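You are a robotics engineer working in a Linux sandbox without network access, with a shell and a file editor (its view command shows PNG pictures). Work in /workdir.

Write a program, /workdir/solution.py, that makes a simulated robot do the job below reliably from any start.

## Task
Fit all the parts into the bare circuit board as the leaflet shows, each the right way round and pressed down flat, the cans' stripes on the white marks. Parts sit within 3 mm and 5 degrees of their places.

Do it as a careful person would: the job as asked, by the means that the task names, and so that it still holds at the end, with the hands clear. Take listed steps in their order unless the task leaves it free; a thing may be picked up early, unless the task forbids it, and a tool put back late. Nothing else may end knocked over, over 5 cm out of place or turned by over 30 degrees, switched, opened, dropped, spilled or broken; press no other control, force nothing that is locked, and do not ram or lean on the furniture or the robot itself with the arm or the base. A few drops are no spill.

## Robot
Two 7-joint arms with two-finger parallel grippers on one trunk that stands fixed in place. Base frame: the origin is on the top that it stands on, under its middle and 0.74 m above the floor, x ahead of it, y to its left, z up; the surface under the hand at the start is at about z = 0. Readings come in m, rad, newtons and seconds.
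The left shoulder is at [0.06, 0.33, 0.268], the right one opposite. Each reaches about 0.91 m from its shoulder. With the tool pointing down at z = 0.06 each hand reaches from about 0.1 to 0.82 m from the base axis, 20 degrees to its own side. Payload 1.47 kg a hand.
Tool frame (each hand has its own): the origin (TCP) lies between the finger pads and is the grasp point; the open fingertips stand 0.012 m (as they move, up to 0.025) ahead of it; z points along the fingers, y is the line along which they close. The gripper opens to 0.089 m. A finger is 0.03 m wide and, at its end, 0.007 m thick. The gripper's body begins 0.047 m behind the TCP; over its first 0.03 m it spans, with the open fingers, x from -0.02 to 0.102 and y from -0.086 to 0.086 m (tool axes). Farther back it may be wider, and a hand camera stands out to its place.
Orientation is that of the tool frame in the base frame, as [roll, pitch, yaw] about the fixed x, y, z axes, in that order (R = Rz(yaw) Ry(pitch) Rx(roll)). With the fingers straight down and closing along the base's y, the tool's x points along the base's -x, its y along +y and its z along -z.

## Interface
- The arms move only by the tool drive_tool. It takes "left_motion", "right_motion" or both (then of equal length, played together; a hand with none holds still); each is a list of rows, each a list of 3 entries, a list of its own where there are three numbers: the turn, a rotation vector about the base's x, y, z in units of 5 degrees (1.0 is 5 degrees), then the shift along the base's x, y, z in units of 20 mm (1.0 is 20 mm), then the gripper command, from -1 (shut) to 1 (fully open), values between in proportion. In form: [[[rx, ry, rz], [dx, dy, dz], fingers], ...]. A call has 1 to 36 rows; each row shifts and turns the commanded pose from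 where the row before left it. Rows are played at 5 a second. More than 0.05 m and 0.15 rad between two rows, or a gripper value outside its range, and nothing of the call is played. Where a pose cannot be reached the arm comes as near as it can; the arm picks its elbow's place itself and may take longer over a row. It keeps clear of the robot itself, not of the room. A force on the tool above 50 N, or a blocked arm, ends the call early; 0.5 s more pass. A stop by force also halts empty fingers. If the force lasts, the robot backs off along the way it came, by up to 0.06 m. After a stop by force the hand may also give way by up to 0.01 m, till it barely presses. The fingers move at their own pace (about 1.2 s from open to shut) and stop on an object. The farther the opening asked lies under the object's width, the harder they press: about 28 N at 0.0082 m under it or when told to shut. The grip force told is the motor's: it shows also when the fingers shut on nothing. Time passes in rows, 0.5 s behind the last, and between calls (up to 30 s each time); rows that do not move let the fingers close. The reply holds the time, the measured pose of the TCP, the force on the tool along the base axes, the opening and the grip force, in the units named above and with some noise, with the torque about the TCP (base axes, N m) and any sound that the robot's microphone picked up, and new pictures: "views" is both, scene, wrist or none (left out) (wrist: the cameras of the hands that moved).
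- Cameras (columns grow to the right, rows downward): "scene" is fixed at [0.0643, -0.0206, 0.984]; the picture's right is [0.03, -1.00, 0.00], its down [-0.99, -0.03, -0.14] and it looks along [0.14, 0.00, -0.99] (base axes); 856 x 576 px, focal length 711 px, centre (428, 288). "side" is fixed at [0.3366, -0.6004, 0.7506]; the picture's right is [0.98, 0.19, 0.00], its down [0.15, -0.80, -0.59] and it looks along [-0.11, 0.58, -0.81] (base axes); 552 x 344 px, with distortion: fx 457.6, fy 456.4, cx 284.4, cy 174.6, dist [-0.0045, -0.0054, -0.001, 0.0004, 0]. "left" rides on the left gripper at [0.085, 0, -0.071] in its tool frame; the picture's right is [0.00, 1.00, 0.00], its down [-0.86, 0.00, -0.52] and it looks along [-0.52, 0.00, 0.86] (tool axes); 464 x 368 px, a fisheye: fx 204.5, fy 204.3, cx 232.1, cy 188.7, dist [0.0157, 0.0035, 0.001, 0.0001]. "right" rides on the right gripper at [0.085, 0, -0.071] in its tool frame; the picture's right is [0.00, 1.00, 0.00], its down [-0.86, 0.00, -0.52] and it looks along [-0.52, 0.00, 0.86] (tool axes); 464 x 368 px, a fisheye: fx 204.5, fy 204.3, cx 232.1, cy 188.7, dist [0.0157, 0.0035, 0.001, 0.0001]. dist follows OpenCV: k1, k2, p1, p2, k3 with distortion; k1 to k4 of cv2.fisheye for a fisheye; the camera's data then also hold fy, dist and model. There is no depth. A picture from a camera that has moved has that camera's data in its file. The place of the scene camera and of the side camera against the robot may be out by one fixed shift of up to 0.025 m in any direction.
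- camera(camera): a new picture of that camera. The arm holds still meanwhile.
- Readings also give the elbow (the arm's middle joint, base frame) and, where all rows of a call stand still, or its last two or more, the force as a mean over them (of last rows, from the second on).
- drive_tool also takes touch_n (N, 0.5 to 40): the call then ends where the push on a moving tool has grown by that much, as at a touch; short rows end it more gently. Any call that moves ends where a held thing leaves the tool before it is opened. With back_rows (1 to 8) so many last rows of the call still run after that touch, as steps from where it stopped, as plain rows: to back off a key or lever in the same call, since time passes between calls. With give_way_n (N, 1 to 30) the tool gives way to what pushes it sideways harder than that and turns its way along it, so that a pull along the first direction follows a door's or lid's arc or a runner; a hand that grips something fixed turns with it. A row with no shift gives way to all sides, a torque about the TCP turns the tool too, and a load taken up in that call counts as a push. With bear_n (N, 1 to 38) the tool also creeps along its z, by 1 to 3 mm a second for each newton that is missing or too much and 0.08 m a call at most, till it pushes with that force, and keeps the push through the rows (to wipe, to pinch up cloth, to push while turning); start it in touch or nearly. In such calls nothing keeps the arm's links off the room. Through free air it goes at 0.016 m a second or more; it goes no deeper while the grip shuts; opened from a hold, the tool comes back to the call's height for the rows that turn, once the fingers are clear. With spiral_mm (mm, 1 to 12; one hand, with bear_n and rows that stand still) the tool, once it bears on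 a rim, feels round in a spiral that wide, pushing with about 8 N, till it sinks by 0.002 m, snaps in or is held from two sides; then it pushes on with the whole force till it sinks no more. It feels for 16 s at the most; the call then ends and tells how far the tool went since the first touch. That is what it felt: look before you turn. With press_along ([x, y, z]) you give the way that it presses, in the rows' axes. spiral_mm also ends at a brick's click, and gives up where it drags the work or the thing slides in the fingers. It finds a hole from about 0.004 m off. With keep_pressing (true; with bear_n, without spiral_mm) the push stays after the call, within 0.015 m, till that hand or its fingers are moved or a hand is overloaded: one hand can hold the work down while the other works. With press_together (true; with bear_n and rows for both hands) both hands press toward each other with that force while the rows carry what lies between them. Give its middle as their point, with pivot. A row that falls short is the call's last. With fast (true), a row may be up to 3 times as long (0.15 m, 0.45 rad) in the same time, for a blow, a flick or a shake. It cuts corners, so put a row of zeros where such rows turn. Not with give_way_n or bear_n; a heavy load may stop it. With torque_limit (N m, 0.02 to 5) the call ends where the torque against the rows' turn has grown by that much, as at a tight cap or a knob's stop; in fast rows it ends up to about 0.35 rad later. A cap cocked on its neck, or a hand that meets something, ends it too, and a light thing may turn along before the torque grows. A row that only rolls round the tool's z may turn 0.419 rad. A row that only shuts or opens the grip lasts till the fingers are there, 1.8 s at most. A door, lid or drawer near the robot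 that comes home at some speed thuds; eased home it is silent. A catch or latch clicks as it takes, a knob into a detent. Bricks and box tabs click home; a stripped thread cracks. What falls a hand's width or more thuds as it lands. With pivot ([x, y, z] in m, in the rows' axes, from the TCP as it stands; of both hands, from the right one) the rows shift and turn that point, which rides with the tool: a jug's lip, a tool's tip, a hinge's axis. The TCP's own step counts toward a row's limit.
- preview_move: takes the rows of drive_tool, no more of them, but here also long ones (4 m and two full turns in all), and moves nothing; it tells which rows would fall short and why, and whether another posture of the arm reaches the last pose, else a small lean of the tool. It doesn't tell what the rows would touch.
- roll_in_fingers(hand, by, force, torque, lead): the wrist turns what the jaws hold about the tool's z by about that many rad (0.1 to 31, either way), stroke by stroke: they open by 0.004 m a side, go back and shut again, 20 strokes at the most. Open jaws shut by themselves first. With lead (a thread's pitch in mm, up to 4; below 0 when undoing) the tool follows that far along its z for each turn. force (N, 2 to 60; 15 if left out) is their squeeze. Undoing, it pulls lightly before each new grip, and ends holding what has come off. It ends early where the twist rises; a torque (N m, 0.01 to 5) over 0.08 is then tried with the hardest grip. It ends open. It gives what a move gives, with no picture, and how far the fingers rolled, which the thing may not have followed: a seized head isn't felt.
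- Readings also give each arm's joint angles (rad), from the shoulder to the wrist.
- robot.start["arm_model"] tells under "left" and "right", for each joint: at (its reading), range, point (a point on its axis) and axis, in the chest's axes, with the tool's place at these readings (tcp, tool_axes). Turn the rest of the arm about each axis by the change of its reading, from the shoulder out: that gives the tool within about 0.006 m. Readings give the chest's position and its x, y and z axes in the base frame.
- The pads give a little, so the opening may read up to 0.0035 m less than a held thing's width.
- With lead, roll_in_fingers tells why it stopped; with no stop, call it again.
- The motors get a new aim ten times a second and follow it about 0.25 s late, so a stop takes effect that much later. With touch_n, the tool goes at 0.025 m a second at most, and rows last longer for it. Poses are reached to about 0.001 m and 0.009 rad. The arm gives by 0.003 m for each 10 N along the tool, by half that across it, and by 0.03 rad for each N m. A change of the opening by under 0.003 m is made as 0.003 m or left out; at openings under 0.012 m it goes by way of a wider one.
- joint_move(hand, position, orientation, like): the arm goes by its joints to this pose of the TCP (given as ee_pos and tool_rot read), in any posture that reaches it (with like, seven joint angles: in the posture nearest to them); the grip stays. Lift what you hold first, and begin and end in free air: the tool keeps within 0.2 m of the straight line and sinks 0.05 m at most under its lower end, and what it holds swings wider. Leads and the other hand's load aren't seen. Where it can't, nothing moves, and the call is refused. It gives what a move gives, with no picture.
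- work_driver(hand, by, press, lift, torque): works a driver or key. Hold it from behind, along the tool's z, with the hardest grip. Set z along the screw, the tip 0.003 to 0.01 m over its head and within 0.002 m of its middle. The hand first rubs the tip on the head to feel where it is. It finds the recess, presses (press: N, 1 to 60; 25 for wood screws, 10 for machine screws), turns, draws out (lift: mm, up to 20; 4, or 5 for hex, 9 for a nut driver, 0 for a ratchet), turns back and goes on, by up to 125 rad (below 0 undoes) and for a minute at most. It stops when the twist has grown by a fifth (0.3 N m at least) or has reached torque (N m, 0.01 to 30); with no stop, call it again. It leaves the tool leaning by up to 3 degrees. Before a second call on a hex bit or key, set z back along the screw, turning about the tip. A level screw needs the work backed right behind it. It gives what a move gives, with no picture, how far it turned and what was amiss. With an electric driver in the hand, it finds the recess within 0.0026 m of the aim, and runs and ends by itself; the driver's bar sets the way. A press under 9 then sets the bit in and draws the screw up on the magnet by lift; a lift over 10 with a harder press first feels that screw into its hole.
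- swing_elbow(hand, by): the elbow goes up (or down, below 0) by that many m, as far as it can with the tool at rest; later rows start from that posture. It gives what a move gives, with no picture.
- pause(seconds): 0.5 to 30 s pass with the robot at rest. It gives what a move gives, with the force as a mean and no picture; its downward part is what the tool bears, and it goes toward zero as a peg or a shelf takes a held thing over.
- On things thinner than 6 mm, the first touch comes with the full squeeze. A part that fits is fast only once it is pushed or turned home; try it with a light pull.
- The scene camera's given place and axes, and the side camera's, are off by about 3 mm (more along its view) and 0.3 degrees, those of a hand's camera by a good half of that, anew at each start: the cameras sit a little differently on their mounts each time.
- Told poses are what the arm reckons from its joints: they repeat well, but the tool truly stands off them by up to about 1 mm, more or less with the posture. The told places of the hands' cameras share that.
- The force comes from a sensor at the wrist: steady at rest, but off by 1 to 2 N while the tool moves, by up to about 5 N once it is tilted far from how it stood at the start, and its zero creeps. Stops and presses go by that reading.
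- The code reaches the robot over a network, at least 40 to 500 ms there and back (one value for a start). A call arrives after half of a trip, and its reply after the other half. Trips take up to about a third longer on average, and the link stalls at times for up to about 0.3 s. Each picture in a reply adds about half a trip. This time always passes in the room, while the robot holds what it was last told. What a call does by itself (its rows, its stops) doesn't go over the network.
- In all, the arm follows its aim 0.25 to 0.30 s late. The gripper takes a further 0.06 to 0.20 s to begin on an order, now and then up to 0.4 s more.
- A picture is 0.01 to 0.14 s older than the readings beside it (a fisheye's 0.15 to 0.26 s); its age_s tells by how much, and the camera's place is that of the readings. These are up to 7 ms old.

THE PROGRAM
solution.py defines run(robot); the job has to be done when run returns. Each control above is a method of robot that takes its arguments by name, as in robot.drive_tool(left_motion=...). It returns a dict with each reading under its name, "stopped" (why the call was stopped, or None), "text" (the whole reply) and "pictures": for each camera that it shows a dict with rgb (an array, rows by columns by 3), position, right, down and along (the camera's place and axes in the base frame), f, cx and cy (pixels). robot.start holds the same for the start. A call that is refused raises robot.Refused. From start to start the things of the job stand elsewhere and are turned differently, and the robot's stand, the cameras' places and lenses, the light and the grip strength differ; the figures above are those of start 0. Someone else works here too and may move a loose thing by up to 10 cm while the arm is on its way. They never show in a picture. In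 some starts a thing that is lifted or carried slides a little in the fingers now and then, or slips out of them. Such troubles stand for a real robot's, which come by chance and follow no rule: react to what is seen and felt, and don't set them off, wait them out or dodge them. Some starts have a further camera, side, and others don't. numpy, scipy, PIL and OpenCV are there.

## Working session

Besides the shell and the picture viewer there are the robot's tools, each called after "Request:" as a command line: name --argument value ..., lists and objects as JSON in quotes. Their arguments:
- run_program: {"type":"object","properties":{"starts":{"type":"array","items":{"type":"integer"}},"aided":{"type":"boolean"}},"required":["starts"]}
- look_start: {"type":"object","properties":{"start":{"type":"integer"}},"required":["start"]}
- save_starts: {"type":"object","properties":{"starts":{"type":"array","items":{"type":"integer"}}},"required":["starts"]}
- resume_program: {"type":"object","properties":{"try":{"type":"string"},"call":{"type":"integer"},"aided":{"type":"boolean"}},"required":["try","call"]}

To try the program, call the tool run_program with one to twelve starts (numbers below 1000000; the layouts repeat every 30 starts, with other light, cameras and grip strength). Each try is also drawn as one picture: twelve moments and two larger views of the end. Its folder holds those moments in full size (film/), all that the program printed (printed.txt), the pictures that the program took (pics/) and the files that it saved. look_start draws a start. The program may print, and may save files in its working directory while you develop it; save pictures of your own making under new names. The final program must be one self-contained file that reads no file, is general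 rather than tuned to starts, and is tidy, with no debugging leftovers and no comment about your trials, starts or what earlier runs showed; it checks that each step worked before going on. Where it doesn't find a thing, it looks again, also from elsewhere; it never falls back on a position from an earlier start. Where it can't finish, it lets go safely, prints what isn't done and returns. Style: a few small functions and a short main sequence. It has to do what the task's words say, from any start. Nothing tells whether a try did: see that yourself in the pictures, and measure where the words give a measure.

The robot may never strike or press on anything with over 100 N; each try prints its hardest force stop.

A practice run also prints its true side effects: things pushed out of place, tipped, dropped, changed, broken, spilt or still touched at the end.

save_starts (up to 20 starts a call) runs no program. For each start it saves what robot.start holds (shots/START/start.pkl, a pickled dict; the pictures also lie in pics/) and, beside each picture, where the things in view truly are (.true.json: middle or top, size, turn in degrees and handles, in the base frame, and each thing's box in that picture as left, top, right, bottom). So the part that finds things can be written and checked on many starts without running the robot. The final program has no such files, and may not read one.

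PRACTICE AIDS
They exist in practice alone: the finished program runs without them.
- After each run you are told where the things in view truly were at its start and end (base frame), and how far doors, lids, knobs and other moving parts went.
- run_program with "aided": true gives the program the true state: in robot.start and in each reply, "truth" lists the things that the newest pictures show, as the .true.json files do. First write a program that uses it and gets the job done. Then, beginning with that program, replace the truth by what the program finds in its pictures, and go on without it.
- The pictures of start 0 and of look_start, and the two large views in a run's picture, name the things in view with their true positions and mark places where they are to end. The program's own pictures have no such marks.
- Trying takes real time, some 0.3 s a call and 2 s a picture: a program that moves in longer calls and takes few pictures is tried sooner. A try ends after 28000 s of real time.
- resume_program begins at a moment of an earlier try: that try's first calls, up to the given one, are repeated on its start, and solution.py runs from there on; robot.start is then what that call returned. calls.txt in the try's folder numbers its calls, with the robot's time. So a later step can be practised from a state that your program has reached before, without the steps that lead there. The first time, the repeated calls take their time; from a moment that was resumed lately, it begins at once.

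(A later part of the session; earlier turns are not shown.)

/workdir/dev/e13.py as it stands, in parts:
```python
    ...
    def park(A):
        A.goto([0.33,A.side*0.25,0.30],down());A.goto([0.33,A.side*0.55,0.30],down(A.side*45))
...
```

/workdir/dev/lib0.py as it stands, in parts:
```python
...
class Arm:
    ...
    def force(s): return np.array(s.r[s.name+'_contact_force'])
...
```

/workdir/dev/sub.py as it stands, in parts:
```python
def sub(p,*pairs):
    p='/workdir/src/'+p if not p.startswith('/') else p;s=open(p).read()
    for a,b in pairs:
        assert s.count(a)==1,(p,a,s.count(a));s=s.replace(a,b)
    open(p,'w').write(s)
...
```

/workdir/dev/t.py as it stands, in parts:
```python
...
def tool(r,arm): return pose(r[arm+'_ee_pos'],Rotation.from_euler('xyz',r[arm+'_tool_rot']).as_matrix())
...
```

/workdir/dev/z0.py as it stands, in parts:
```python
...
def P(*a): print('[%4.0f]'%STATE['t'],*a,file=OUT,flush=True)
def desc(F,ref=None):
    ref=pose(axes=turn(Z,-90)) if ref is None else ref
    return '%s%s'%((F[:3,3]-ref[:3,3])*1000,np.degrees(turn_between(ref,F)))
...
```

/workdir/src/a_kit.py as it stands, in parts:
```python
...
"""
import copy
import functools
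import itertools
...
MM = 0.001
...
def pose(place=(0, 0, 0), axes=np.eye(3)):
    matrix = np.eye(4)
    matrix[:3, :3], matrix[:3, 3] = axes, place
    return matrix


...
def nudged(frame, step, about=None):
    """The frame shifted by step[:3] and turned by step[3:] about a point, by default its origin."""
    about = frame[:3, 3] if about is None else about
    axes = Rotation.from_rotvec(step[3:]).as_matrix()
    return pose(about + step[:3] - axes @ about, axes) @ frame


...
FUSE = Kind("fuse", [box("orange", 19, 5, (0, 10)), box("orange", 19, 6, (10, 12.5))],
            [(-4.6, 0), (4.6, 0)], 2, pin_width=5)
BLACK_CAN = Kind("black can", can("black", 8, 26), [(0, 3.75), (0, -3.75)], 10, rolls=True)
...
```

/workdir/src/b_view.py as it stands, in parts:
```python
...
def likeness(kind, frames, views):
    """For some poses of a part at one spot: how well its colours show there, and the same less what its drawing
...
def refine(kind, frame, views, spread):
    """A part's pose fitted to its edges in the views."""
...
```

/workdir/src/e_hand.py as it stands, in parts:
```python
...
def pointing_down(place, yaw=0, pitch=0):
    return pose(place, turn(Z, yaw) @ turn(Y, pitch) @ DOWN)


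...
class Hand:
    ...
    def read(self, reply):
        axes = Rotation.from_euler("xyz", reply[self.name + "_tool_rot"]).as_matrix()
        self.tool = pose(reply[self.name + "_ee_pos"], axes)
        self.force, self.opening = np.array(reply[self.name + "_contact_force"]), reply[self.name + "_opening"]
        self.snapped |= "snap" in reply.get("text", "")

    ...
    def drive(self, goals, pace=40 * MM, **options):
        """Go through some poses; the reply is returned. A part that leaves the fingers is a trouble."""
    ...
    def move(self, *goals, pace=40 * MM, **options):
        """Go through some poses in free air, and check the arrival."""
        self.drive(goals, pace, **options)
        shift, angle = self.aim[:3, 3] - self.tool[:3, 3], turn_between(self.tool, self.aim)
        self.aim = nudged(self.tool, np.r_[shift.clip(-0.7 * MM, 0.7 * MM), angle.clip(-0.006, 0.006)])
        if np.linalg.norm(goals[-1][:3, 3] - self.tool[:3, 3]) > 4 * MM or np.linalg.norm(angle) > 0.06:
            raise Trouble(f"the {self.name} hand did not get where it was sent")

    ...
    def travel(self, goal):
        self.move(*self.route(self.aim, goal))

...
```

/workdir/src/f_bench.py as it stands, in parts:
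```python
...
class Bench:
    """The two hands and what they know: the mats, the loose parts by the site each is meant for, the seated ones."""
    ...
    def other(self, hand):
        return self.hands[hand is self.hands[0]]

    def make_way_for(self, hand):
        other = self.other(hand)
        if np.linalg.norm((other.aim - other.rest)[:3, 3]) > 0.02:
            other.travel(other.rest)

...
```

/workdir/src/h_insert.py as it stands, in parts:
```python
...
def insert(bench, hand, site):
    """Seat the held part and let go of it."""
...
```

```bash
cd /workdir && cat src/d_find.py src/e_hand.py src/f_bench.py
```

```text
# ---------------------------------------------------------------- finding parts

def views_of(kind, spot, views):
    """The nearest views that show a spot, weighed for a part there."""
    away = {view: np.linalg.norm(view.place - spot) for view in views if view.covers(spot)}
    near = [view for view in sorted(away, key=away.get)[:4] if away[view] < 1.35 * min(away.values())]
    return [view.weighed(kind, spot) for view in near]


def likely_spots(kind, views, points, allowed, count):
    """The points of a level grid around which the views show most of a kind's materials."""
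    total, weights = 0, 1e-9
    for view in views:
        cells = view.cells(points)
        weight = view.open[cells] / np.linalg.norm(points - view.place, axis=-1) ** 4
        total, weights = total + weight * view.weighed(kind).evidence.max(0)[cells], weights + weight
    size = kind.radius / np.linalg.norm(points[0, 1] - points[0, 0])
    total = blur(total / weights * allowed, 0.4 * size)
    tops = (total == cv2.dilate(total, np.ones((int(size) * 2 + 1,) * 2))) & (total > 0.1)
    return points[tops][np.argsort(-total[tops])[:count]]


def placings(kind, rests, place, reach):
    """A part in each of its rests and all directions, with its middle over or near a place on the ground."""
    ticks = (-reach, 0, reach)
    frames = [pose(axes=turn(Z, yaw)) @ rest for rest in rests for yaw in range(0, 360, 15)]
    frames = np.array([pose(place - carried(frame, kind.middle) * [1, 1, 0]) @ frame for frame in frames])
    return np.vstack([pose([x, y, 0]) @ frames for x in ticks for y in ticks])


def showing(kind, score):
    """A score as a share of what a part gets that shows clearly."""
    _, materials, area = kind.looks
    return score / (1.9 * area * (materials >= 0).sum(1).mean())


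def stand_at(kind, spot, views, board):
    """A part that stands in a mat near a spot: its best pose that faces as the board does and its best of all,
    and how well each shows."""
    place = np.r_[spot[:2], board[2, 3] - BOARD_TOP + MAT_TOP]
    square = turn(Z, np.degrees(np.arctan2(board[1, 0], board[0, 0])))
    guesses = placings(kind, [pose(axes=square)], place, 0.25 * kind.radius)
    climbs = [climb(kind, guesses[::24], views, (2, 2, 0, 0, 0, 0), 3), climb(kind, guesses, views, (2, 2, 0, 0, 0, 8), 6)]
    return [frames[0] for frames, _ in climbs], np.array([showing(kind, scores[0]) for _, scores in climbs])


def find_standing(kind, views, mats, board):
    """The rough pose of a part that stands in a mat; None if none shows."""
    points = level_grid(HUB * [1, 1, 0] + (MAT_TOP + 0.7 * kind.size[2]) * Z, 0.54, 3 * MM)
    on_mat = gaps(points * [1, 1, 0] + MAT_TOP * Z, mats) < 5 * MM
    best, found = 0.15, None
    for spot in likely_spots(kind, views, points, on_mat, 4):
        near = views_of(kind, spot, views)
        if near:
            frames, scores = stand_at(kind, spot, near, board)
            if scores.max() > best:
                best, found = scores.max(), frames[int(scores[1] > scores[0] + 0.15)]
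    return found


def confirm_standing(kind, seen, view, board):
    """The exact pose of a part that was seen in a mat, from a close view; None if it isn't there.
    It is taken to face as the board does unless the view shows that it doesn't."""
    middle = carried(seen, kind.middle)
    views, ahead = [view.weighed(kind, middle)], unit((middle - view.place) * [1, 1, 0])
    (square, free), _ = stand_at(kind, middle, views, board)
    frames = [refine(kind, pose(shift * MM * ahead) @ square, views, (2, 2, 0.01, 0.01, 0.01, 0.01))
              for shift in (0, -2.5, 2.5)] + [refine(kind, free, views, (2, 2, 0.01, 0.01, 0.01, 10))]
    colours, scores = likeness(kind, frames, views)
    best = np.argmax(scores + [0.2, 0.2, 0.2, 0])
    return frames[best] if colours[best] > 0.1 else None


def roll_of_can(kind, frame, view):
    """The pose of a can in the fingers, which may have rolled and slid down in them."""
    views = [view.weighed(kind, carried(frame, kind.middle))]
    guesses = [frame @ pose(-slide * MM * Z, turn(Z, roll)) for slide in range(-1, 9) for roll in range(-60, 61, 4)]
    frames, _ = climb(kind, np.array(guesses), views, (0, 0, 1, 0, 0, 3), 4)
    return refine(kind, frames[0], views, (0.3, 0.3, 3, 0.1, 0.1, 10))


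# ---------------------------------------------------------------- the hands

DOWN = turn(Y, 180)
WIDEST = 89 * MM
SHOULDERS = {1: np.array([0.06, 0.33]), -1: np.array([0.06, -0.33])}
Grip = namedtuple("Grip", "held width")  # held: the part's pose in the tool's frame


class Trouble(Exception):
    """A step did not go as planned."""


def pointing_down(place, yaw=0, pitch=0):
    return pose(place, turn(Z, yaw) @ turn(Y, pitch) @ DOWN)


def backed(tool, distance):
    return tool @ pose(-distance * Z)


def raised(tool):
    """The tool drawn back along its fingers to the height at which it travels."""
    return backed(tool, max(HUB[2] - tool[2, 3], 0) / max(-tool[2, 2], 0.5))


def fingertip(opening):
    """How far the fingertips stand ahead of the tool's origin."""
    return np.interp(opening / MM, [30, 45, 60, 89], [25, 23.7, 21, 12.5]) * MM


def fingers(opening, stroke=0):
    """The fingers' pads, shanks and links in the tool's frame, with the room they need to open by a stroke."""
    tip, half = fingertip(opening) / MM, opening / MM / 2
    return [box(None, width, (side * half, side * (half + thick + stroke / MM / 2))[::side], (tip - back, tip - front))
            for side in (1, -1)
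            for width, thick, front, back in ((30, 7, 0, 38), (19, 13, 6.5, 38), (22, 19, 38, 50), (26, 36, 50, 70))]


class Hand:
    """One arm: its readings, the pose it was last sent to, its camera's mount, and the board as it sees it."""

    def __init__(self, robot, name, side):
        self.robot, self.name, self.side = robot, name, side
        self.board, self.grip, self.asked, self.snapped = None, None, WIDEST, False
        self.rest = pointing_down([0.33, 0.55 * side, 0.30], 50 * side)
        self.read(robot.start)
        self.aim = self.tool
        self.mount = inverse(self.tool) @ told_pose(robot.start["pictures"][name])

    def read(self, reply):
        axes = Rotation.from_euler("xyz", reply[self.name + "_tool_rot"]).as_matrix()
        self.tool = pose(reply[self.name + "_ee_pos"], axes)
        self.force, self.opening = np.array(reply[self.name + "_contact_force"]), reply[self.name + "_opening"]
        self.snapped |= "snap" in reply.get("text", "")

    def rows(self, goals, pace, turning):
        rows, fingers_at = [], float(np.clip(2 * self.asked / WIDEST - 1, -1, 1))
        for start, goal in zip([self.aim, *goals], goals):
            shift, angle = goal[:3, 3] - start[:3, 3], np.degrees(turn_between(start, goal))
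            count = int(max(np.linalg.norm(shift) / pace, np.linalg.norm(angle) / turning)) + 1
            rows += [[(angle / 5 / count).tolist(), (shift / 0.02 / count).tolist(), fingers_at]] * count
        return rows

    def drive(self, goals, pace=40 * MM, **options):
        """Go through some poses; the reply is returned. A part that leaves the fingers is a trouble."""
        rows = self.rows(goals, pace, 8)
        for first in range(0, len(rows), 36):
            reply = self.robot.drive_tool(**{self.name + "_motion": rows[first:first + 36]}, **options)
            if reply["stopped"]:
                break
        self.read(reply)
        self.aim = self.tool if reply["stopped"] else goals[-1]
        if self.grip and self.opening < max(self.grip.width - 5 * MM, 1 * MM):
            self.grip = None
            raise Trouble("the part slipped out of the fingers")
        return reply

    def move(self, *goals, pace=40 * MM, **options):
        """Go through some poses in free air, and check the arrival."""
        self.drive(goals, pace, **options)
        shift, angle = self.aim[:3, 3] - self.tool[:3, 3], turn_between(self.tool, self.aim)
        self.aim = nudged(self.tool, np.r_[shift.clip(-0.7 * MM, 0.7 * MM), angle.clip(-0.006, 0.006)])
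        if np.linalg.norm(goals[-1][:3, 3] - self.tool[:3, 3]) > 4 * MM or np.linalg.norm(angle) > 0.06:
            raise Trouble(f"the {self.name} hand did not get where it was sent")

    def heading(self, tool):
        """The tool's yaw from the arm's own direction, in degrees along the range that the wrist can turn."""
        _, _, z, w = Rotation.from_matrix(tool[:3, :3] @ DOWN.T).as_quat()
        out = tool[:2, 3] - SHOULDERS[self.side]
        return (self.side * np.degrees(2 * np.arctan2(z, w) - np.arctan2(out[1], out[0])) + 15) % 360 - 15

    def route(self, start, goal):
        """Up, across and down; a large turn is made over the middle of the bench, the way the wrist allows."""
        yaw = self.heading(pose(HUB, goal[:3, :3])) - self.heading(pose(HUB, start[:3, :3]))
        turning = [pose(HUB, turn(Z, self.side * yaw * part) @ start[:3, :3]) for part in (0, 1 / 3, 2 / 3, 1)]
        return [raised(start), *(turning if abs(yaw) > 100 else []), raised(goal), goal]

    def travel(self, goal):
        self.move(*self.route(self.aim, goal))

    def strain(self, tool):
        """How awkward a pose is: near the arm's foot, at arm's length, or at the end of the wrist's range."""
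        out = np.linalg.norm(tool[:2, 3] - SHOULDERS[self.side])
        room = min(np.linalg.norm(carried(tool, [0.1, 0, -0.07])[:2] - foot) for foot in SHOULDERS.values())
        wound = abs(self.heading(tool) - 165) > 160
        return 3 * max(0.25 - out, 0) + max(out - 0.62, 0) + 5 * max(0.13 - room, 0) + 0.15 * wound

    def can_reach(self, *goals):
        way = [step for start, goal in zip([self.aim, *goals], goals) for step in self.route(start, goal)]
        try:
            preview = self.robot.preview_move(**{self.name + "_motion": self.rows(way, 1, 179)})
        except self.robot.Refused:
            return False
        return "every row is in reach" in preview["text"]

    def open(self, width):
        self.grip, self.asked = None, width
        self.drive([self.aim])

    def close(self, grip):
        self.open(0)
        if abs(self.opening - grip.width) > 4 * MM:
            self.open(min(max(self.opening, grip.width) + 8 * MM, WIDEST))
            raise Trouble("the fingers did not close on the part as planned")
        self.grip = grip._replace(width=self.opening)

    def fingers(self):
        return [(solid, self.tool) for solid in fingers(max(self.opening, 0))]

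    def look(self):
        """A picture of the hand's camera once the arm has settled, without the fingers."""
        self.drive([self.aim] * 3)
        picture = self.robot.camera(camera=self.name)["pictures"][self.name]
        return View(picture, self.tool, self.mount).without(self.fingers())


# ---------------------------------------------------------------- the bench

LOOKOUTS = [(0.27, 0.20, 0), (0.33, 0.31, 10), (0.26, 0.33, 50), (0.32, 0.14, 0)]  # x, y and yaw of the left hand
STROKE = 4.5 * MM  # how much wider than a part the fingers open in a tight place


class Bench:
    """The two hands and what they know: the mats, the loose parts by the site each is meant for, the seated ones."""

    def __init__(self, robot):
        self.hands = [Hand(robot, "right", -1), Hand(robot, "left", 1)]
        self.mats, self.loose, self.seated = [], {}, []

    def other(self, hand):
        return self.hands[hand is self.hands[0]]

    def make_way_for(self, hand):
        other = self.other(hand)
        if np.linalg.norm((other.aim - other.rest)[:3, 3]) > 0.02:
            other.travel(other.rest)

    def parts(self, hand, but=None):
        return ([(site.kind.hull, frame) for site, frame in self.loose.items() if site is not but]
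                + [(site.kind.hull, hand.board @ seat(site)) for site in self.seated])

    def ground(self, hand):
        return [(box(None, 2000, 2000, (-30, 0)), pose())] + self.mats + [(solid, hand.board) for solid in HOLDER]

    def obstacles(self, hand, but):
        """All that a hand must keep off; behind the mats that is the room of the leaning leaflet."""
        edge = max(carried(frame, solid.corners)[:, 0].max() for solid, frame in self.ground(hand)[1:])
        leaflet = box(None, (0, 300), 1000, (-100, 320)), pose((edge + 0.03) * X, turn(Y, 30))
        return [*self.parts(hand, but), *self.ground(hand), leaflet]


def calibrate(hand):
    """Find the board, then fit its pose and the camera's mount to views of it from many sides."""
    for x, y in ((0.30, 0), (0.30, 0.1), (0.30, -0.1), (0.24, 0)):
        hand.travel(pointing_down([x, y, 0.15]))
        views = [hand.look()]
        board = find_board(views[0], hand.mount)
        if board is not None:
            break
    else:
        raise Trouble("the board was not found")
    for x, y, yaw, pitch in ((0.035, 0, 0, 25), (0.035, 0, 0, -20), (0.02, 0.07, 0, 0), (0.02, -0.07, 0, 0),
                             (0.01, 0, 90, 0), (0, 0, 180, 0)):
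        hand.move(pointing_down(board[:3, 3] + [x, y, 0.075], yaw * hand.side, pitch))
        views.append(hand.look())
    hand.board, hand.mount, count = fit_board(views, board, hand.mount, (6 * MM, 3 * MM, 1 * MM), 1)
    if count < 50:
        raise Trouble("the board's pads did not show well enough")


def look_round(hand, lookouts):
    views = []
    for x, y, yaw in lookouts:
        hand.travel(pointing_down([x, y * hand.side, HUB[2]], yaw * hand.side))
        views.append(hand.look())
    return views


def survey(bench):
    """Calibrate both hands, and find the mats and the parts that stand in them, the larger ones first."""
    views = []
    for hand in bench.hands:
        bench.make_way_for(hand)
        hand.asked = WIDEST
        calibrate(hand)
        views += look_round(hand, LOOKOUTS)
    bench.mats = find_mats(views)
    for site in sorted(LEAFLET, key=lambda site: -site.kind.size.prod()):
        frame = find_standing(site.kind, views, bench.mats, hand.board) if bench.mats else None
        if frame is not None:
            bench.loose[site] = frame
            views = [view.without([(site.kind.hull, frame)]) for view in views]
```

```bash
cd /workdir && cat src/g_grip.py src/h_insert.py src/j_job.py dev/z0.py dev/sub.py
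```

```text
# ---------------------------------------------------------------- gripping

def grip_at(kind, place, axes):
    """The grip with the fingertips at a place on a part and the tool's axes so, centred on what the pads meet."""
    tips = pose(place, axes)
    solids = [carried(inverse(tips), solid.corners) for solid in kind.whole]
    met = np.concatenate([corners[:, 1] for corners in solids
                          if (corners.min(0) < [13 * MM, 1, -1 * MM]).all() and corners[:, 0].max() > -13 * MM])
    width = met.max() - met.min()
    return Grip(inverse(tips @ pose([0, met.min() + width / 2, -fingertip(width)])), width)


def upright_grips(kind, tip):
    """The four grips from a part's top, each with a cost; the best closes on its sides and sees its front,
    which matters most on a part that can roll."""
    return [(cost * (1 + 5 * kind.rolls), grip_at(kind, tip * Z, turn(Z, angle) @ DOWN))
            for cost, angle in ((0, 90), (0.05, 270), (0.15, 0), (0.15, 180))]


def clearance(tool, width, obstacles, stroke=STROKE):
    """The least gap between the obstacles and a hand that closes on a part of some width, or opens from it."""
    points = []
    for solid in [*fingers(width, stroke), box(None, (-20, 110), 172, (-150, -47))]:
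        low, high = solid.corners.min(0), solid.corners.max(0)
        step = max(2.5 * MM, (high - low).min() / 8)
        ticks = [np.linspace(*ends, int((ends[1] - ends[0]) / step) + 2) for ends in zip(low, high)]
        points.append(np.stack(np.meshgrid(*ticks), -1).reshape(-1, 3))
    near = [thing for thing in obstacles if gaps(carried(tool, [0, 0, 0]), [thing]) < 0.2]
    return gaps(carried(tool, np.vstack(points)), near).min()


def tightness(gap):
    """The cost of a gap between a hand and other things; an overlap costs most."""
    return 0.05 * max(1.5 - gap / MM, 0) + 0.5 * max(-gap / MM, 0)


def choose(bench, options):
    """The cheapest of some options, each (cost, hand, grip, the tool's poses), that its hand can reach."""
    for cost, hand, grip, tools in sorted(options, key=lambda option: option[0])[:8]:
        bench.make_way_for(hand)
        if cost < 3 and hand.can_reach(*tools):
            return hand, grip
    raise Trouble("no grip is in reach")


def grip_options(bench, hands, site, grips, frames):
    """Each hand with each grip, priced for holding the part at all of some poses."""
    options = []
    for hand in hands:
        obstacles = bench.obstacles(hand, site)
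        for cost, grip in grips:
            tools = [frame(hand) @ inverse(grip.held) for frame in frames]
            cost += max(map(hand.strain, tools)) + 0.01 * (hand.aim[2, 3] > 0.25)
            cost += sum(tightness(clearance(tool, grip.width, obstacles)) for tool in tools)
            options.append((cost, hand, grip, tools))
    return options


def hovering(tool):
    return backed(tool, max(0.09 - tool[2, 3], 0.02))


def grasp(bench, hand, site, grip):
    """Go down over a loose part, feeling for what may be in the way, close on it and lift it."""
    tool = bench.loose[site] @ inverse(grip.held)
    roomy = clearance(tool, grip.width, bench.obstacles(hand, site), 3 * STROKE) > 0
    hand.open(grip.width + STROKE * (1 + 2 * roomy))
    hand.travel(hovering(tool))
    hand.move(tool, pace=10 * MM, touch_n=8)
    hand.close(grip)
    home = bench.loose.pop(site)
    hand.move(backed(tool, 12 * MM), pace=6 * MM)
    return home


def take_standing(bench, site):
    """Look closely at a part in its mat and pick it up; the hand and the part's place in the mat are returned."""
    kind, seen = site.kind, bench.loose[site]
    places = [lambda hand: seen, lambda hand: hand.board @ seat(site)]
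    hand, grip = choose(bench, grip_options(bench, bench.hands, site, upright_grips(kind, kind.tip), places))
    hand.asked = WIDEST
    hand.travel(hovering(seen @ inverse(grip.held)))
    del bench.loose[site]
    frame = confirm_standing(kind, seen, hand.look().without(bench.parts(hand)), hand.board)
    if frame is None:
        raise Trouble("the part no longer stands where it was")
    bench.loose[site] = frame
    if np.linalg.norm(turn_between(seen, frame)) > 0.5:
        raise Trouble("the part faces another way than it seemed to")
    return hand, grasp(bench, hand, site, grip)


# ---------------------------------------------------------------- inserting

SEATED, MISSED, STUCK = "seated", "missed", "stuck"
OFFSETS = sorted((np.array([x, y, 0]) * 1.15 * MM for x in range(-2, 3) for y in range(-2, 3)), key=np.linalg.norm)


def missing(path):
    """Whether a push, given as its forces and heights, stands on the board: pins in their holes sink with the force."""
    force, height = path[-1]
    touching = [(earlier, at) for earlier, at in path if earlier > 3]
    lighter = [at for earlier, at in touching if earlier < force - 9]
    if force < 15 or not lighter:
        return False
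    sunk = touching[0][1] - height
    return sunk < 0.035 * MM * force or (sunk < 1.8 * MM and lighter[-1] - height < 0.3 * MM)


def press(hand, goal, unloaded, deepest, captured=False):
    """Push down toward a pose in short steps that lean against the arm's give, until the part snaps home."""
    inward = unit(SHOULDERS[hand.side] - goal[:2, 3])
    force, path, outcome = np.zeros(3), [], None
    hand.snapped = False
    while outcome is None:
        step = np.r_[-2.3 * MM * Z, 0, 0, 0]
        if force[2] > 2:
            step[:2] = 0.12 * MM * force[:2] + 0.46 * MM * inward
            step[3:] = 0.7 * turn_between(hand.tool, goal)
        reply = hand.drive([nudged(hand.aim, step)])
        force, height = hand.force - unloaded, hand.tool[2, 3] - goal[2, 3]
        path.append((force[2], height))
        if hand.snapped:
            outcome = SEATED
        elif not captured and missing(path):
            outcome = MISSED
        elif force[2] > 41 or height < -deepest or reply["stopped"] or hand.aim[2, 3] < goal[2, 3] - 0.04:
            outcome = STUCK
    hand.drive([hand.tool], pace=4 * MM)
    return SEATED if hand.snapped else outcome


def feel_in(hand, site, held, offsets):
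    """Try the held part in its holes, at one offset after another while its pins miss them."""
    goal = hand.board @ seat(site) @ inverse(held)
    hand.travel(pose(0.03 * Z) @ goal)
    unloaded, height = hand.force, 2 * PIN
    tip = carried(inverse(held), fingertip(hand.grip.width) * Z)[2]
    for offset in offsets:
        hand.move(pose(offset + height * Z) @ goal, pace=10 * MM)
        outcome = press(hand, goal, unloaded, min(tip - 0.5 * MM, 4 * MM))
        if outcome != MISSED:
            return outcome
        height = hand.tool[2, 3] - goal[2, 3] + 4.5 * MM
        hand.drive([pose(5 * MM * Z) @ hand.aim])
    return MISSED


def let_go(hand):
    hand.open(min(max(hand.opening, 0) + STROKE, WIDEST))
    hand.move(backed(hand.aim, 0.02), pace=10 * MM)
    hand.move(raised(hand.aim))


def push_home(hand, site):
    """Press on the top of a part whose pins are in their holes, with the shut fingers."""
    top = hand.board @ seat(site) @ pose(site.kind.high[2] * Z)
    goal = backed(pose(top[:3, 3], hand.aim[:3, :3]), fingertip(0))
    hand.open(0)
    hand.travel(backed(goal, 2 * PIN))
    outcome = press(hand, goal, hand.force, 4 * MM, captured=True)
    height = hand.tool[2, 3] - goal[2, 3]
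    hand.move(raised(hand.aim))
    return outcome == SEATED or abs(height) < 1.2 * MM


def put_back(bench, hand, site, home):
    """Stand the held part in its holes in the mat again, to be gripped anew."""
    goal = home @ inverse(hand.grip.held)
    hand.travel(pose(2 * PIN * Z) @ goal)
    hand.drive([goal], pace=2 * MM, touch_n=6)
    bench.loose[site] = home
    let_go(hand)


def check_roll(hand, site):
    """Over the site, see by its stripe whether a can has rolled in the fingers."""
    hand.travel(pose(0.03 * Z) @ hand.board @ seat(site) @ inverse(hand.grip.held))
    view = hand.look()
    frame = roll_of_can(site.kind, hand.tool @ hand.grip.held, view)
    roll = np.degrees(turn_between(hand.grip.held, inverse(hand.tool) @ frame)[2])
    hand.grip = hand.grip._replace(held=pose(axes=turn(Z, roll)) @ hand.grip.held)


def insert(bench, hand, site):
    """Seat the held part and let go of it."""
    outcome = feel_in(hand, site, hand.grip.held, OFFSETS[:13])
    if outcome == MISSED:
        raise Trouble("the pins did not find their holes")
    let_go(hand)
    if outcome == STUCK and not push_home(hand, site):
        raise Trouble("the part did not go home")
    bench.seated.append(site)


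# ---------------------------------------------------------------- the job

def fit(bench, site):
    """Fetch the part for a site and seat it, starting afresh after each trouble."""
    for _ in range(3):
        home = None
        try:
            if site not in bench.loose:
                raise Trouble("lost")
            hand, home = take_standing(bench, site)
            if site.kind in (BLACK_CAN, BROWN_CAN):
                check_roll(hand, site)
            insert(bench, hand, site)
            return
        except Trouble as trouble:
            print(f"{site.name}: {trouble}")
            for hand in bench.hands:
                if hand.grip:
                    put_back(bench, hand, site, home)
                hand.move(raised(hand.aim))


def run(robot):
    bench = Bench(robot)
    survey(bench)
    for site in LEAFLET:
        fit(bench, site)
    for hand in bench.hands:
        bench.make_way_for(hand)
    missing = [f"{site.kind.name} {site.name}" for site in LEAFLET if site not in bench.seated]
    print("Not fitted: " + ", ".join(missing) if missing else "All parts are fitted.")


# ================= dev tracing
import pickle,sys,time,traceback
np.set_printoptions(precision=1,suppress=True,linewidth=200)
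LOG=[];OUT=open('trace.txt','w');STATE=dict(t=0,truth=[],site=None);SHORT=[]
def P(*a): print('[%4.0f]'%STATE['t'],*a,file=OUT,flush=True)
def desc(F,ref=None):
    ref=pose(axes=turn(Z,-90)) if ref is None else ref
    return '%s%s'%((F[:3,3]-ref[:3,3])*1000,np.degrees(turn_between(ref,F)))
def wrap(name,after=None,before=None,owner=None):
    f=getattr(owner,name) if owner else globals()[name]
    def w(*a,**k):
        if before: before(*a,**k)
        r=f(*a,**k)
        if after: after(r,*a,**k)
        return r
    if owner: setattr(owner,name,w)
    else: globals()[name]=w
class Spy:
    def __init__(s,robot): s.r=robot;s.start=robot.start;s.Refused=robot.Refused;s.n=0
    def __getattr__(s,name):
        f=getattr(s.r,name)
        def call(**k):
            s.n+=1
            try: r=f(**k)
            except s.Refused as e: P('REFUSED',name,e);raise
            STATE['t']=r.get('time',STATE['t']);STATE['reply']=r
            if r.get('truth'): STATE['truth']=r['truth']
            if r.get('stopped'): P('STOPPED',s.n,r['stopped'][:150])
            for l in r['text'].split('\n'):
                if l.startswith('heard') and 'snap' not in l: P(l[:100])
            if name=='preview_move' and 'every row is in reach' not in r['text']: P('PREVIEW',r['text'][:300].replace('\n',' '))
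            return r
        return call
def _look(view,hand):
    c=sys._getframe(2).f_code.co_name;r=STATE['reply']
    LOG.append(dict(tag=(STATE['site'],c),arm=hand.name,pictures=r['pictures'],truth=r.get('truth'),tool=view.tool,opening=hand.opening,mount=hand.mount,board=hand.board,grip=hand.grip and tuple(hand.grip),time=STATE['t'],n=hand.robot.n,
        loose={s.name:f for s,f in STATE['bench'].loose.items()},seated=[s.name for s in STATE['bench'].seated],mats=[(s.corners.max(0)[:2]*2,f) for s,f in STATE['bench'].mats]))
wrap('look',_look,owner=Hand)
wrap('__init__',lambda r,b,robot:STATE.update(bench=b),owner=Bench)
wrap('calibrate',lambda r,h:P('cal',h.name,desc(h.board),h.mount[:3,3]*1000))
def _fit(b,site): STATE['site']=site.name;STATE['tries']=0;STATE['notes']=[];P('=====',site.name,'call',b.hands[0].robot.n)
def _fitted(r,b,site):
    if STATE['tries']!=1 or STATE['notes'] or site not in b.seated: SHORT.append('%s:%d%s'%(site.name,STATE['tries'],','.join(STATE['notes'])))
wrap('fit',_fitted,_fit)
wrap('choose',lambda r,b,o:P('choose',r[0].name,[(round(float(c),2),h.name[0],round(h.heading(t[0])),round(g.width*1000),g is r[1] and h is r[0]) for c,h,g,t in sorted(o,key=lambda o:o[0])[:4]]))
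wrap('confirm_standing',lambda r,k,seen,v,b:P('confirm',desc(seen),'->',r is not None and desc(r)))
wrap('close',lambda r,h,g:P('closed %.1f %.1f'%(g.width*1000,h.opening*1000),desc(h.tool,h.aim),h.force),owner=Hand)
wrap('roll_of_can',lambda r,k,f,v:P('roll',desc(r,f),[(t['yaw'],t['centre']) for t in STATE['truth'] if 'can' in t['name'] and np.linalg.norm(t['centre']-r[:3,3])<0.025]))
def _press(r,h,goal,un,deep,**k):
    STATE['tries']+=1;P('press',r,desc(h.tool,goal),'path',' '.join('%.1f/%.0f'%((z-goal[2,3])*1000,f-un[2]) for z,f in STATE['path'][:-1]))
    if r==STUCK: STATE['notes'].append('stuck')
wrap('press',_press,lambda *a,**k:STATE.update(path=[]))
wrap('read',lambda r,h,reply:STATE.setdefault('path',[]).append((h.tool[2,3],h.force[2])),owner=Hand)
def _trouble(s,*a):
    Exception.__init__(s,*a);P('TROUBLE',*a,[f.name for f in traceback.extract_stack()[-8:-1] if f.name not in('w','run','<module>','_run_code')])
Trouble.__init__=_trouble
_run=run
def run(robot):
    spy=Spy(robot);t=time.process_time()
    try: _run(spy)
    finally:
        pickle.dump(LOG,open('log.pkl','wb'));print(' '.join(SHORT),'cpu %.0f'%(time.process_time()-t))
def sub(p,*pairs):
    p='/workdir/src/'+p if not p.startswith('/') else p;s=open(p).read()
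    for a,b in pairs:
        assert s.count(a)==1,(p,a,s.count(a));s=s.replace(a,b)
    open(p,'w').write(s)
def between(p,a,b,new):
    p='/workdir/src/'+p;s=open(p).read();i=s.index(a);j=s.index(b,i) if b else len(s)
    open(p,'w').write(s[:i]+new+s[j:])
```

```bash
cd /workdir && grep -E "=====|press|STOPPED|TROUBLE|roll" runs/020_start1/trace.txt | cut -c1-230; cat dev/z2.py; cat dev/t.py
```

```text
[ 116] ===== K1 call 68
[ 164] press seated [-0.2  0.4  0.4][-0.2 -0.1  0.2] path 9.6/-0 7.8/-0 6.5/2 5.7/8 5.2/10 4.3/12 3.6/15 3.2/20 1.1/18
[ 168] ===== BZ call 92
[ 202] press seated [-0.7  0.   0.3][0.1 0.1 0.2] path 9.6/0 7.6/-0 4.9/2 3.9/4 2.5/7 0.3/6
[ 206] ===== T2 call 114
[ 239] press seated [0.3 0.1 0.6][-0.   0.1  0. ] path 10.0/-1 7.5/-0 5.7/0 3.4/3 2.5/5 0.6/4
[ 244] ===== J1 call 135
[ 272] press seated [-0.3  0.3  0.6][0.2 0.1 0.1] path 10.3/0 7.7/-0 5.8/1 4.0/5 2.9/6 0.7/7
[ 276] ===== C5 call 156
[ 323] press missed [-0.7 -2.2  5.9][-0.2  0.  -0.2] path 9.6/0 7.2/1 6.2/3 5.9/6 5.9/14 5.9/18
[ 332] press missed [-0.3 -1.2  5.7][-0.3 -0.1 -0.2] path 7.9/0 6.5/2 5.8/7 5.8/13 5.7/17
[ 342] press missed [ 0.3 -2.4  5.7][-0.1  0.   0. ] path 8.1/0 5.8/2 5.7/9 5.7/11 5.7/14 5.7/20
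[ 354] press seated [-0.2 -0.  -0.4][ 0.1 -0.2  0.1] path 7.7/0 6.5/2 5.3/4 4.8/9 3.5/12 3.1/15 2.9/19 -0.4/17
[ 358] ===== C6 call 208
[ 388] press missed [-0.1 -1.1  6.3][0.1 0.  0.1] path 9.8/-0 7.7/1 6.7/3 6.2/8 6.2/15 6.2/16 6.2/20
[ 398] press missed [-2.3 -2.4  6.3][-0.1 -0.3 -0.3] path 8.4/0 6.4/0 6.4/5 6.4/9 6.4/14 6.2/21
[ 407] press missed [-0.3 -3.2  6.1][ 0.   0.2 -0.1] path 8.7/-0 6.3/0 6.2/4 6.3/9 6.3/15
[ 426] press stuck [-0.1  0.2  2.1][-0.6 -0.1  0. ] path 8.2/0 7.1/2 5.9/5 5.5/9 5.3/12 4.3/14 3.8/17 3.1/21 2.6/25 2.1/27 2.0/34 2.0/34 2.0/39 2.1/44
[ 446] press seated [-0.3 -0.1 -0. ][-0.1  0.1 -0. ] path 10.1/0 7.8/0 5.7/0 3.4/0 1.8/3 1.7/7 1.6/10 1.5/16 1.2/18 -0.3/20
[ 447] ===== F1 call 278
[ 494] STOPPED 303 stopped in row 1 (right hand): the force on the tool passed its limit at 50 N (the readings are from after the stop); the commanded pose is now the me
[ 495] press seated [ 0.6 -0.1 -2.3][ 0.3 -0.1 -0.1] path 9.8/0 7.5/1 6.9/4 5.9/7 5.9/11 5.5/18 5.2/16 3.9/20 3.3/24 2.0/24 0.6/26 -2.3/1
[ 499] ===== F2 call 307
[ 534] press missed [-0.   0.1  5.8][ 0.4 -0.1  0.2] path 9.8/0 7.9/0 6.8/3 5.9/6 5.9/13 5.8/16
[ 549] press stuck [-0.1  0.2 -2.5][0.1 0.1 0.1] path 8.5/0 6.9/3 6.3/6 5.9/12 5.6/17 4.2/18 3.7/20 2.9/24 1.1/24 0.0/26 -2.5/28
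[ 570] press seated [ 0.2  1.2 -0.1][ 0.3  0.2 -0. ] path 9.8/0 7.3/0 5.2/0 2.7/0 0.7/0 0.4/6 0.2/10 0.0/14 -0.1/19 -0.6/22
[ 571] ===== C1 call 357
[ 596] roll [ 0.3 -0.1 -0.2][-0.  -0.  -0.8] [(-90.0, [0.284, 0.022, 0.06])]
[ 609] press seated [0.7 0.  0.4][ 0.1 -0.2 -0.2] path 10.2/0 7.9/0 6.3/2 5.1/5 3.7/7 2.0/8 0.4/8
[ 613] ===== C2 call 382
[ 633] roll [ 0.4 -0.  -0.7][0.  0.  0.3] [(-90.0, [0.261, 0.023, 0.06])]
[ 644] press seated [0.6 0.  0.6][-0.1  0.1 -0.1] path 9.7/0 7.5/0 5.9/1 4.4/4 3.2/5 0.6/5
[ 649] ===== C3 call 406
[ 675] roll [ 0.2 -0.2 -0.6][ 0.   0.  -2.2] [(-90.0, [0.237, 0.022, 0.06])]
[ 687] press seated [1.3 0.4 1.4][-0.1 -0.3 -0. ] path 10.2/0 8.3/0 6.0/4 5.7/11 4.3/10 1.6/10
[ 691] ===== U1 call 431
[ 718] press missed [ 0.2 -1.   6.9][ 0.  -0.2  0.1] path 10.3/1 8.3/0 6.9/4 6.9/12 6.8/23
[ 727] press missed [-1.4 -0.6  6.7][ 0.  -0.2  0.1] path 9.6/0 7.4/2 6.7/6 6.7/14 6.7/23
[ 736] press missed [ 0.2 -1.8  6.6][ 0.  -0.2  0.1] path 9.5/0 6.8/0 6.6/8 6.6/16 6.6/23
[ 746] press seated [-0.5  0.1  0.7][-0.2 -0.2 -0. ] path 8.8/0 7.0/2 6.6/8 4.7/8 3.7/11 0.7/9
[ 750] ===== Q1 call 476
[ 795] press seated [-0.3  0.   1.1][ 0.1 -0.4  0. ] path 10.0/0 8.1/0 6.8/3 5.6/7 4.8/11 3.7/15 1.1/14
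[ 799] ===== Q2 call 500
[ 833] press seated [-0.1  0.4 -0. ][0.2 0.2 0. ] path 9.8/-0 7.6/1 6.3/4 5.8/7 4.9/12 4.0/15 3.5/19 3.1/22 -0.0/20
[ 837] ===== C4 call 524
[ 866] roll [ 1. -0. -1.][0.  0.  0.6] [(-90.0, [0.256, -0.076, 0.067])]
[ 878] press missed [ 0.6 -0.   6.2][-0.1 -0.   0.1] path 9.3/0 7.5/1 6.2/3 6.2/7 6.2/13 6.2/16
[ 887] press seated [-1.   0.2  0.3][-0.1 -0.2  0.2] path 8.5/0 6.8/2 5.5/5 4.1/6 3.1/8 0.3/7
[ 891] ===== L1 call 558
[ 932] press seated [0.3 0.2 0.1][-0.3  0.  -0.1] path 9.6/0 7.6/0 6.6/3 5.9/6 5.5/10 5.0/12 4.9/16 3.7/17 3.6/21 3.2/23 0.1/20
[ 936] ===== T1 call 585
[ 971] press seated [0.6 0.7 0.8][-0.6  0.   0.1] path 9.9/-0 7.5/-0 6.0/2 5.2/4 4.4/7 3.2/9 1.1/10
def run(robot):
    b=Bench(robot);np.set_printoptions(precision=2,suppress=True,linewidth=200)
    def J(h): return np.array(robot.pause(seconds=0.5)[h.name+'_joint angles'])
    for w in b.hands[::-1]:
        o=b.other(w);s=o.side
        o.travel(o.rest);w.travel(pointing_down(HUB))
        for like in ([.5,-.8,-.85,2.2,-.6,1.5,-2.6],[1.,-1.1,-1.2,2.2,-1,1.7,-2.4],[1.5,-1.3,-1.5,2.2,-1.2,1.7,-2.4])[::s]:
            try: r=robot.joint_move(hand=o.name,position=o.rest[:3,3].tolist(),orientation=Rotation.from_matrix(o.rest[:3,:3]).as_euler('xyz').tolist(),like=like)
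            except robot.Refused as e: print('refused',e);continue
            o.read(r);o.aim=o.tool
            print(o.name,J(o),r[o.name+'_elbow'],(o.tool-o.rest)[:3,3]*1000,r['time'],r['stopped'])
            out=[]
            for px,py in((.198,.285),(.198,.347),(.18,.347),(.18,.30),(.17,.25),(.15,.22),(.13,.17),(.22,.40)):
                out.append(''.join('.x'[not w.can_reach(pointing_down([px,py*s,.045],a*w.side))] for a in(0,90,180,270)))
            print('     ',*out)
        print(robot.preview_move(**{w.name+'_motion':w.rows([pointing_down([.15,.22*s,.045],0)],1,179)})['text'][:200])
        w.travel(w.rest)
        o.travel(pointing_down(HUB));print('hub',J(o));o.travel(pointing_down([.2,-.287*s,.05],180*s));print('far',J(o));o.travel(o.rest);print('rest',J(o))
import pickle,sys,glob,time
for f in sorted(glob.glob('/workdir/src/[a-y]_*.py')): exec(compile(open(f).read(),f,'exec'))
np.set_printoptions(precision=2,suppress=True,linewidth=200)
SRC=dict(K1=(.198,-.223),BZ=(.198,.163),T2=(.198,.225),J1=(.198,.287),C5=(.198,-.285),C6=(.198,-.347),F1=(.26,.225),F2=(.26,.287),C1=(.26,.163),C2=(.322,.225),C3=(.322,.287),U1=(.26,-.223),Q1=(.322,-.232),Q2=(.322,-.338),C4=(.26,-.347),L1=(.26,-.291),T1=(.322,.16))
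SITE={s.name:s for s in LEAFLET}
def pics(run): return [r for r in pickle.load(open('/workdir/runs/%s/log.pkl'%run,'rb')) if r.get('tag') and r.get('pictures')]
g=lambda r:list(r['pictures'].values())[0]
def tool(r,arm): return pose(r[arm+'_ee_pos'],Rotation.from_euler('xyz',r[arm+'_tool_rot']).as_matrix())
def sheet(ims,cols,f):
    n=max(i.shape[0] for i in ims);m=max(i.shape[1] for i in ims);rows=-(-len(ims)//cols);M=np.zeros((rows*n,cols*m,3),np.uint8)
    for k,i in enumerate(ims): M[k//cols*n:k//cols*n+i.shape[0],k%cols*m:k%cols*m+i.shape[1]]=i
    cv2.imwrite(f,M[...,::-1])
def overlay(kind,frame,view,n=300,others=(),margin=0.004,text=None,gamma=0.75):
    mid=carried(frame,kind.middle);ahead=unit(mid-view.place);a=unit(np.cross(ahead,view.axes[:,1]));b=np.cross(ahead,a)
    t=np.linspace(-1,1,n)*(kind.radius+margin);P=mid+np.dstack(np.meshgrid(t,t))@np.array([a,b])
    im=(255*(np.clip(view.sample(P),0,255)/255)**gamma).astype(np.uint8);rays=unit(P-view.place)
    for sol,fr,col in [(kind.whole,frame,(0,255,255))]+[(s,f,(255,0,255)) for s,f in others]:
        f=cast(sol,fr,view.place,rays)[0].reshape(n,n);e=np.zeros((n,n),bool);e[1:]|=f[1:]!=f[:-1];e[:,1:]|=f[:,1:]!=f[:,:-1]
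        im[e]=(0.45*im[e]+0.55*np.array(col)).astype(np.uint8)
    if text: im=np.ascontiguousarray(im);cv2.putText(im,text,(3,14),0,0.45,(255,255,0),1)
    return im
import os
CAL=pickle.load(open('/workdir/dev/cal.pkl','rb')) if os.path.exists('/workdir/dev/cal.pkl') else {}
def home(k): return pose([*SRC[k],MAT_TOP],turn(Z,-90))
def wire(view,things,scale=2,gamma=0.7):
    im=np.ascontiguousarray(cv2.resize((255*(view.rgb/255)**gamma).astype(np.uint8),None,fx=scale,fy=scale,interpolation=cv2.INTER_CUBIC))
    for s,F in things:
        C=s.corners;on=np.abs(C@s.normals.T-s.offsets)<2e-5
        for i in range(len(C)):
            for j in range(i):
                if (on[i]&on[j]).sum()>=2:
                    p=view.pixels(carried(F,np.linspace(C[i],C[j],12)));cv2.polylines(im,[((p+.5)*scale*16-8).astype(np.int32)],False,(255,255,0),1,cv2.LINE_AA,4)
    return im
def evid(kind,frame,view,n=110):
    mid=carried(frame,kind.middle);view=view.weighed(kind,mid);ahead=unit(mid-view.place);a=unit(np.cross(ahead,view.axes[:,1]));b=np.cross(ahead,a)
    t=np.linspace(-1,1,n)*(kind.radius+.004);P=mid+np.dstack(np.meshgrid(t,t))@np.array([a,b])
    im=np.clip(view.sample(P),0,255).astype(np.uint8);f=cast(kind.body,frame,view.place,unit(P-view.place))[0].reshape(n,n)
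    mats=np.array([kind.materials.index(s.material) for s in kind.body]);r,c=view.cells(P)
    E=np.where(f>=0,view.evidence[mats[f//6],r,c],view.evidence[mats].max(0)[r,c])*view.open[r,c]
    e=np.repeat(np.clip((E+2)*64,0,255).astype(np.uint8)[...,None],3,2)
    m=np.zeros((n,n),bool);m[1:]|=f[1:]//6!=f[:-1]//6;m[:,1:]|=f[:,1:]//6!=f[:,:-1]//6;e[m]=(255,0,0)
    return np.vstack([im[::-1,::-1],e[::-1,::-1]])
NOM=pose([.085,0,-.071],Rotation.from_matrix(np.array([[0,1,0],[-.856,0,-.517],[-.517,0,.856]]).T).as_matrix())
def view_of(r,mount=None):
    return View(g(r),r['tool'],r['mount'] if mount is None else mount).without([(s,r['tool']) for s in fingers(max(r['opening'],0))])
def recal(run):
    L=pics(run);out={}
    for arm in('left','right'):
        V=[view_of(r,NOM) for r in L if r['arm']==arm and r['tag'][1]=='calibrate']
        out[arm]=fit_board(V,pose([.245,-.03,.0196],turn(Z,-90)),NOM,(6*MM,3*MM,1*MM),1)
    for r in L: r['board'],r['mount']=out[r['arm']][:2]
    return L,out
def dsc(F,ref): return '%s%s'%(((F[:3,3]-ref[:3,3])*1000).round(1),np.degrees(turn_between(ref,F)).round(1))
TRUE_BOARD=pose([.245,-.03,.02],turn(Z,-90))
```

```bash
cd /workdir && cat > /tmp/e.py <<'EOF'
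import sys; sys.path.insert(0,'/workdir/dev')
from sub import *
sub('e_hand.py',
('Grip = namedtuple', 'PARKED = [0.6, -0.9, -0.87, 2.2, -0.64, 1.6, -2.35]  # joint angles that turn a shoulder out of the other arm\'s way\nGrip = namedtuple'),
('''        self.snapped |= "snap" in reply.get("text", "")
''','''        self.joints = np.array(reply[self.name + "_joint angles"])
        self.snapped |= "snap" in reply.get("text", "")
'''),
('''    def strain(self, tool):''','''    def park(self):
        if np.linalg.norm((self.aim - self.rest)[:3, 3]) < 0.02:
            return
        self.travel(self.rest)
        if np.abs(self.joints - PARKED).max() > 0.35:
            angles = Rotation.from_matrix(self.rest[:3, :3]).as_euler("xyz")
            with contextlib.suppress(self.robot.Refused):
                self.read(self.robot.joint_move(hand=self.name, position=self.rest[:3, 3].tolist(),
                                                orientation=angles.tolist(), like=PARKED))
                self.aim = self.tool

    def strain(self, tool):'''))
sub('a_kit.py',('import copy\n','import contextlib\nimport copy\n'),
('[(-4.6, 0), (4.6, 0)], 2, pin_width=5)','[(-4.6, 0), (4.6, 0)], 3.5, pin_width=5)'))
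sub('f_bench.py',('''        other = self.other(hand)
        if np.linalg.norm((other.aim - other.rest)[:3, 3]) > 0.02:
            other.travel(other.rest)
''','''        self.other(hand).park()
'''))
sub('d_find.py',('''    frames = [refine(kind, pose(shift * MM * ahead) @ square, views, (2, 2, 0.01, 0.01, 0.01, 0.01))
              for shift in (0, -2.5, 2.5)] + [refine(kind, free, views, (2, 2, 0.01, 0.01, 0.01, 10))]
    colours, scores = likeness(kind, frames, views)
    best = np.argmax(scores + [0.2, 0.2, 0.2, 0])
''','''    steps = max(round(kind.radius / (12 * MM)), 1)
    frames = [refine(kind, free, views, (2, 2, 0.01, 0.01, 0.01, 10))]
    frames += [refine(kind, pose(step * 2.5 * MM * ahead) @ square, views, (2, 2, 0.01, 0.01, 0.01, 0.01))
               for step in range(-steps, steps + 1)]
    colours, scores = likeness(kind, frames, views)
    scores[0] -= 0.2
    best = scores.argmax()
'''))
sub('/workdir/dev/z0.py',("' '.join('%.1f/%.0f'%((z-goal[2,3])*1000,f-un[2]) for z,f in STATE['path'][:-1])","' '.join('(%.1f %.1f)%.1f/%.0f'%(*((p-goal[:3,3])*1000),f-un[2]) for p,f in STATE['path'][:-1])"),
("append((h.tool[2,3],h.force[2]))","append((h.tool[:3,3],h.force[2]))"))
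EOF
python3 /tmp/e.py
cat > dev/z4.py <<'EOF'
def _run(robot):
    b=Bench(robot)
    for h in b.hands[::-1]:
        b.make_way_for(h)
        for x,y,yaw in((.226,-.076,0),(.226,-.076,180),(.203,-.034,180),(.26,.054,0)):
            goal=pointing_down([x,y,.08],yaw*h.side)
            h.travel(pose(.03*Z)@goal);P(h.name,x,y,yaw,'hover',desc(h.tool,pose(.03*Z)@goal))
            h.move(pose(.012*Z)@goal,pace=10*MM);P('  12',desc(h.tool,goal),'aim',desc(h.aim,goal))
            for k in range(5):
                h.drive([nudged(h.aim,np.r_[0,0,-2.3*MM,0,0,0])]);P('    ',desc(h.tool,goal))
            h.drive([h.aim]*4);P('    still',desc(h.tool,goal))
            for k in range(8):
                h.drive([nudged(h.aim,np.r_[.3*MM,.3*MM,0,0,0,0])]);P('    xy',desc(h.tool,goal),desc(h.aim,goal))
EOF
./build.sh dev/z0.py dev/z4.py
```

```text
1108 solution.py
```

Request:
run_program --starts '[1]' --aided true

```text
start 1: the program ran to its end; ended at 184 s after 130 calls; force stops 0; side effects: none; picture: runs/024_start1/film.png
truly, at the start (base frame, m): round buzzer middle [0.198, 0.163, 0.016], turned -90.0 degrees; blue relay middle [0.198, -0.223, 0.019], turned -90.0 degrees; green terminal connector middle [0.198, 0.287, 0.02], turned -90.0 degrees; small transformer middle [0.198, 0.225, 0.02], turned -90.0 degrees; red film capacitor middle [0.198, -0.285, 0.021], turned -90.0 degrees; red film capacitor middle [0.198, -0.347, 0.021], turned -90.0 degrees; orange blade fuse middle [0.26, 0.287, 0.017], turned -90.0 degrees; orange blade fuse middle [0.26, 0.225, 0.017], turned -90.0 degrees; black can capacitor middle [0.322, 0.287, 0.024], turned -90.0 degrees; black can capacitor middle [0.322, 0.225, 0.024], turned -90.0 degrees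; black can capacitor middle [0.26, 0.163, 0.024], turned -90.0 degrees; green control card middle [0.259, -0.223, 0.025], turned -90.0 degrees; heat sink middle [0.323, -0.232, 0.03], turned -90.0 degrees; heat sink middle [0.323, -0.338, 0.03], turned -90.0 degrees; copper ring inductor middle [0.26, -0.291, 0.03], turned -90.0 degrees; brown can capacitor middle [0.26, -0.347, 0.031], turned -90.0 degrees
truly, at the end (base frame, m): round buzzer middle [0.198, 0.163, 0.016], turned -90.0 degrees; blue relay middle [0.198, -0.223, 0.019], turned -90.0 degrees; green terminal connector middle [0.198, 0.287, 0.02], turned -90.0 degrees; small transformer middle [0.198, 0.225, 0.02], turned -90.0 degrees; red film capacitor middle [0.198, -0.285, 0.021], turned -90.0 degrees; red film capacitor middle [0.198, -0.347, 0.021], turned -90.0 degrees; orange blade fuse middle [0.26, 0.287, 0.017], turned -90.0 degrees; orange blade fuse middle [0.26, 0.225, 0.017], turned -90.0 degrees; black can capacitor middle [0.322, 0.287, 0.024], turned -90.0 degrees; black can capacitor middle [0.322, 0.225, 0.024], turned -90.0 degrees; black can capacitor middle [0.26, 0.163, 0.024], turned -90.0 degrees; green control card middle [0.259, -0.223, 0.025], turned -90.0 degrees; heat sink middle [0.323, -0.232, 0.03], turned -90.0 degrees; heat sink middle [0.323, -0.338, 0.03], turned -90.0 degrees; copper ring inductor middle [0.26, -0.291, 0.03], turned -90.0 degrees; brown can capacitor middle [0.26, -0.347, 0.031], turned -90.0 degrees
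 cpu 0
```

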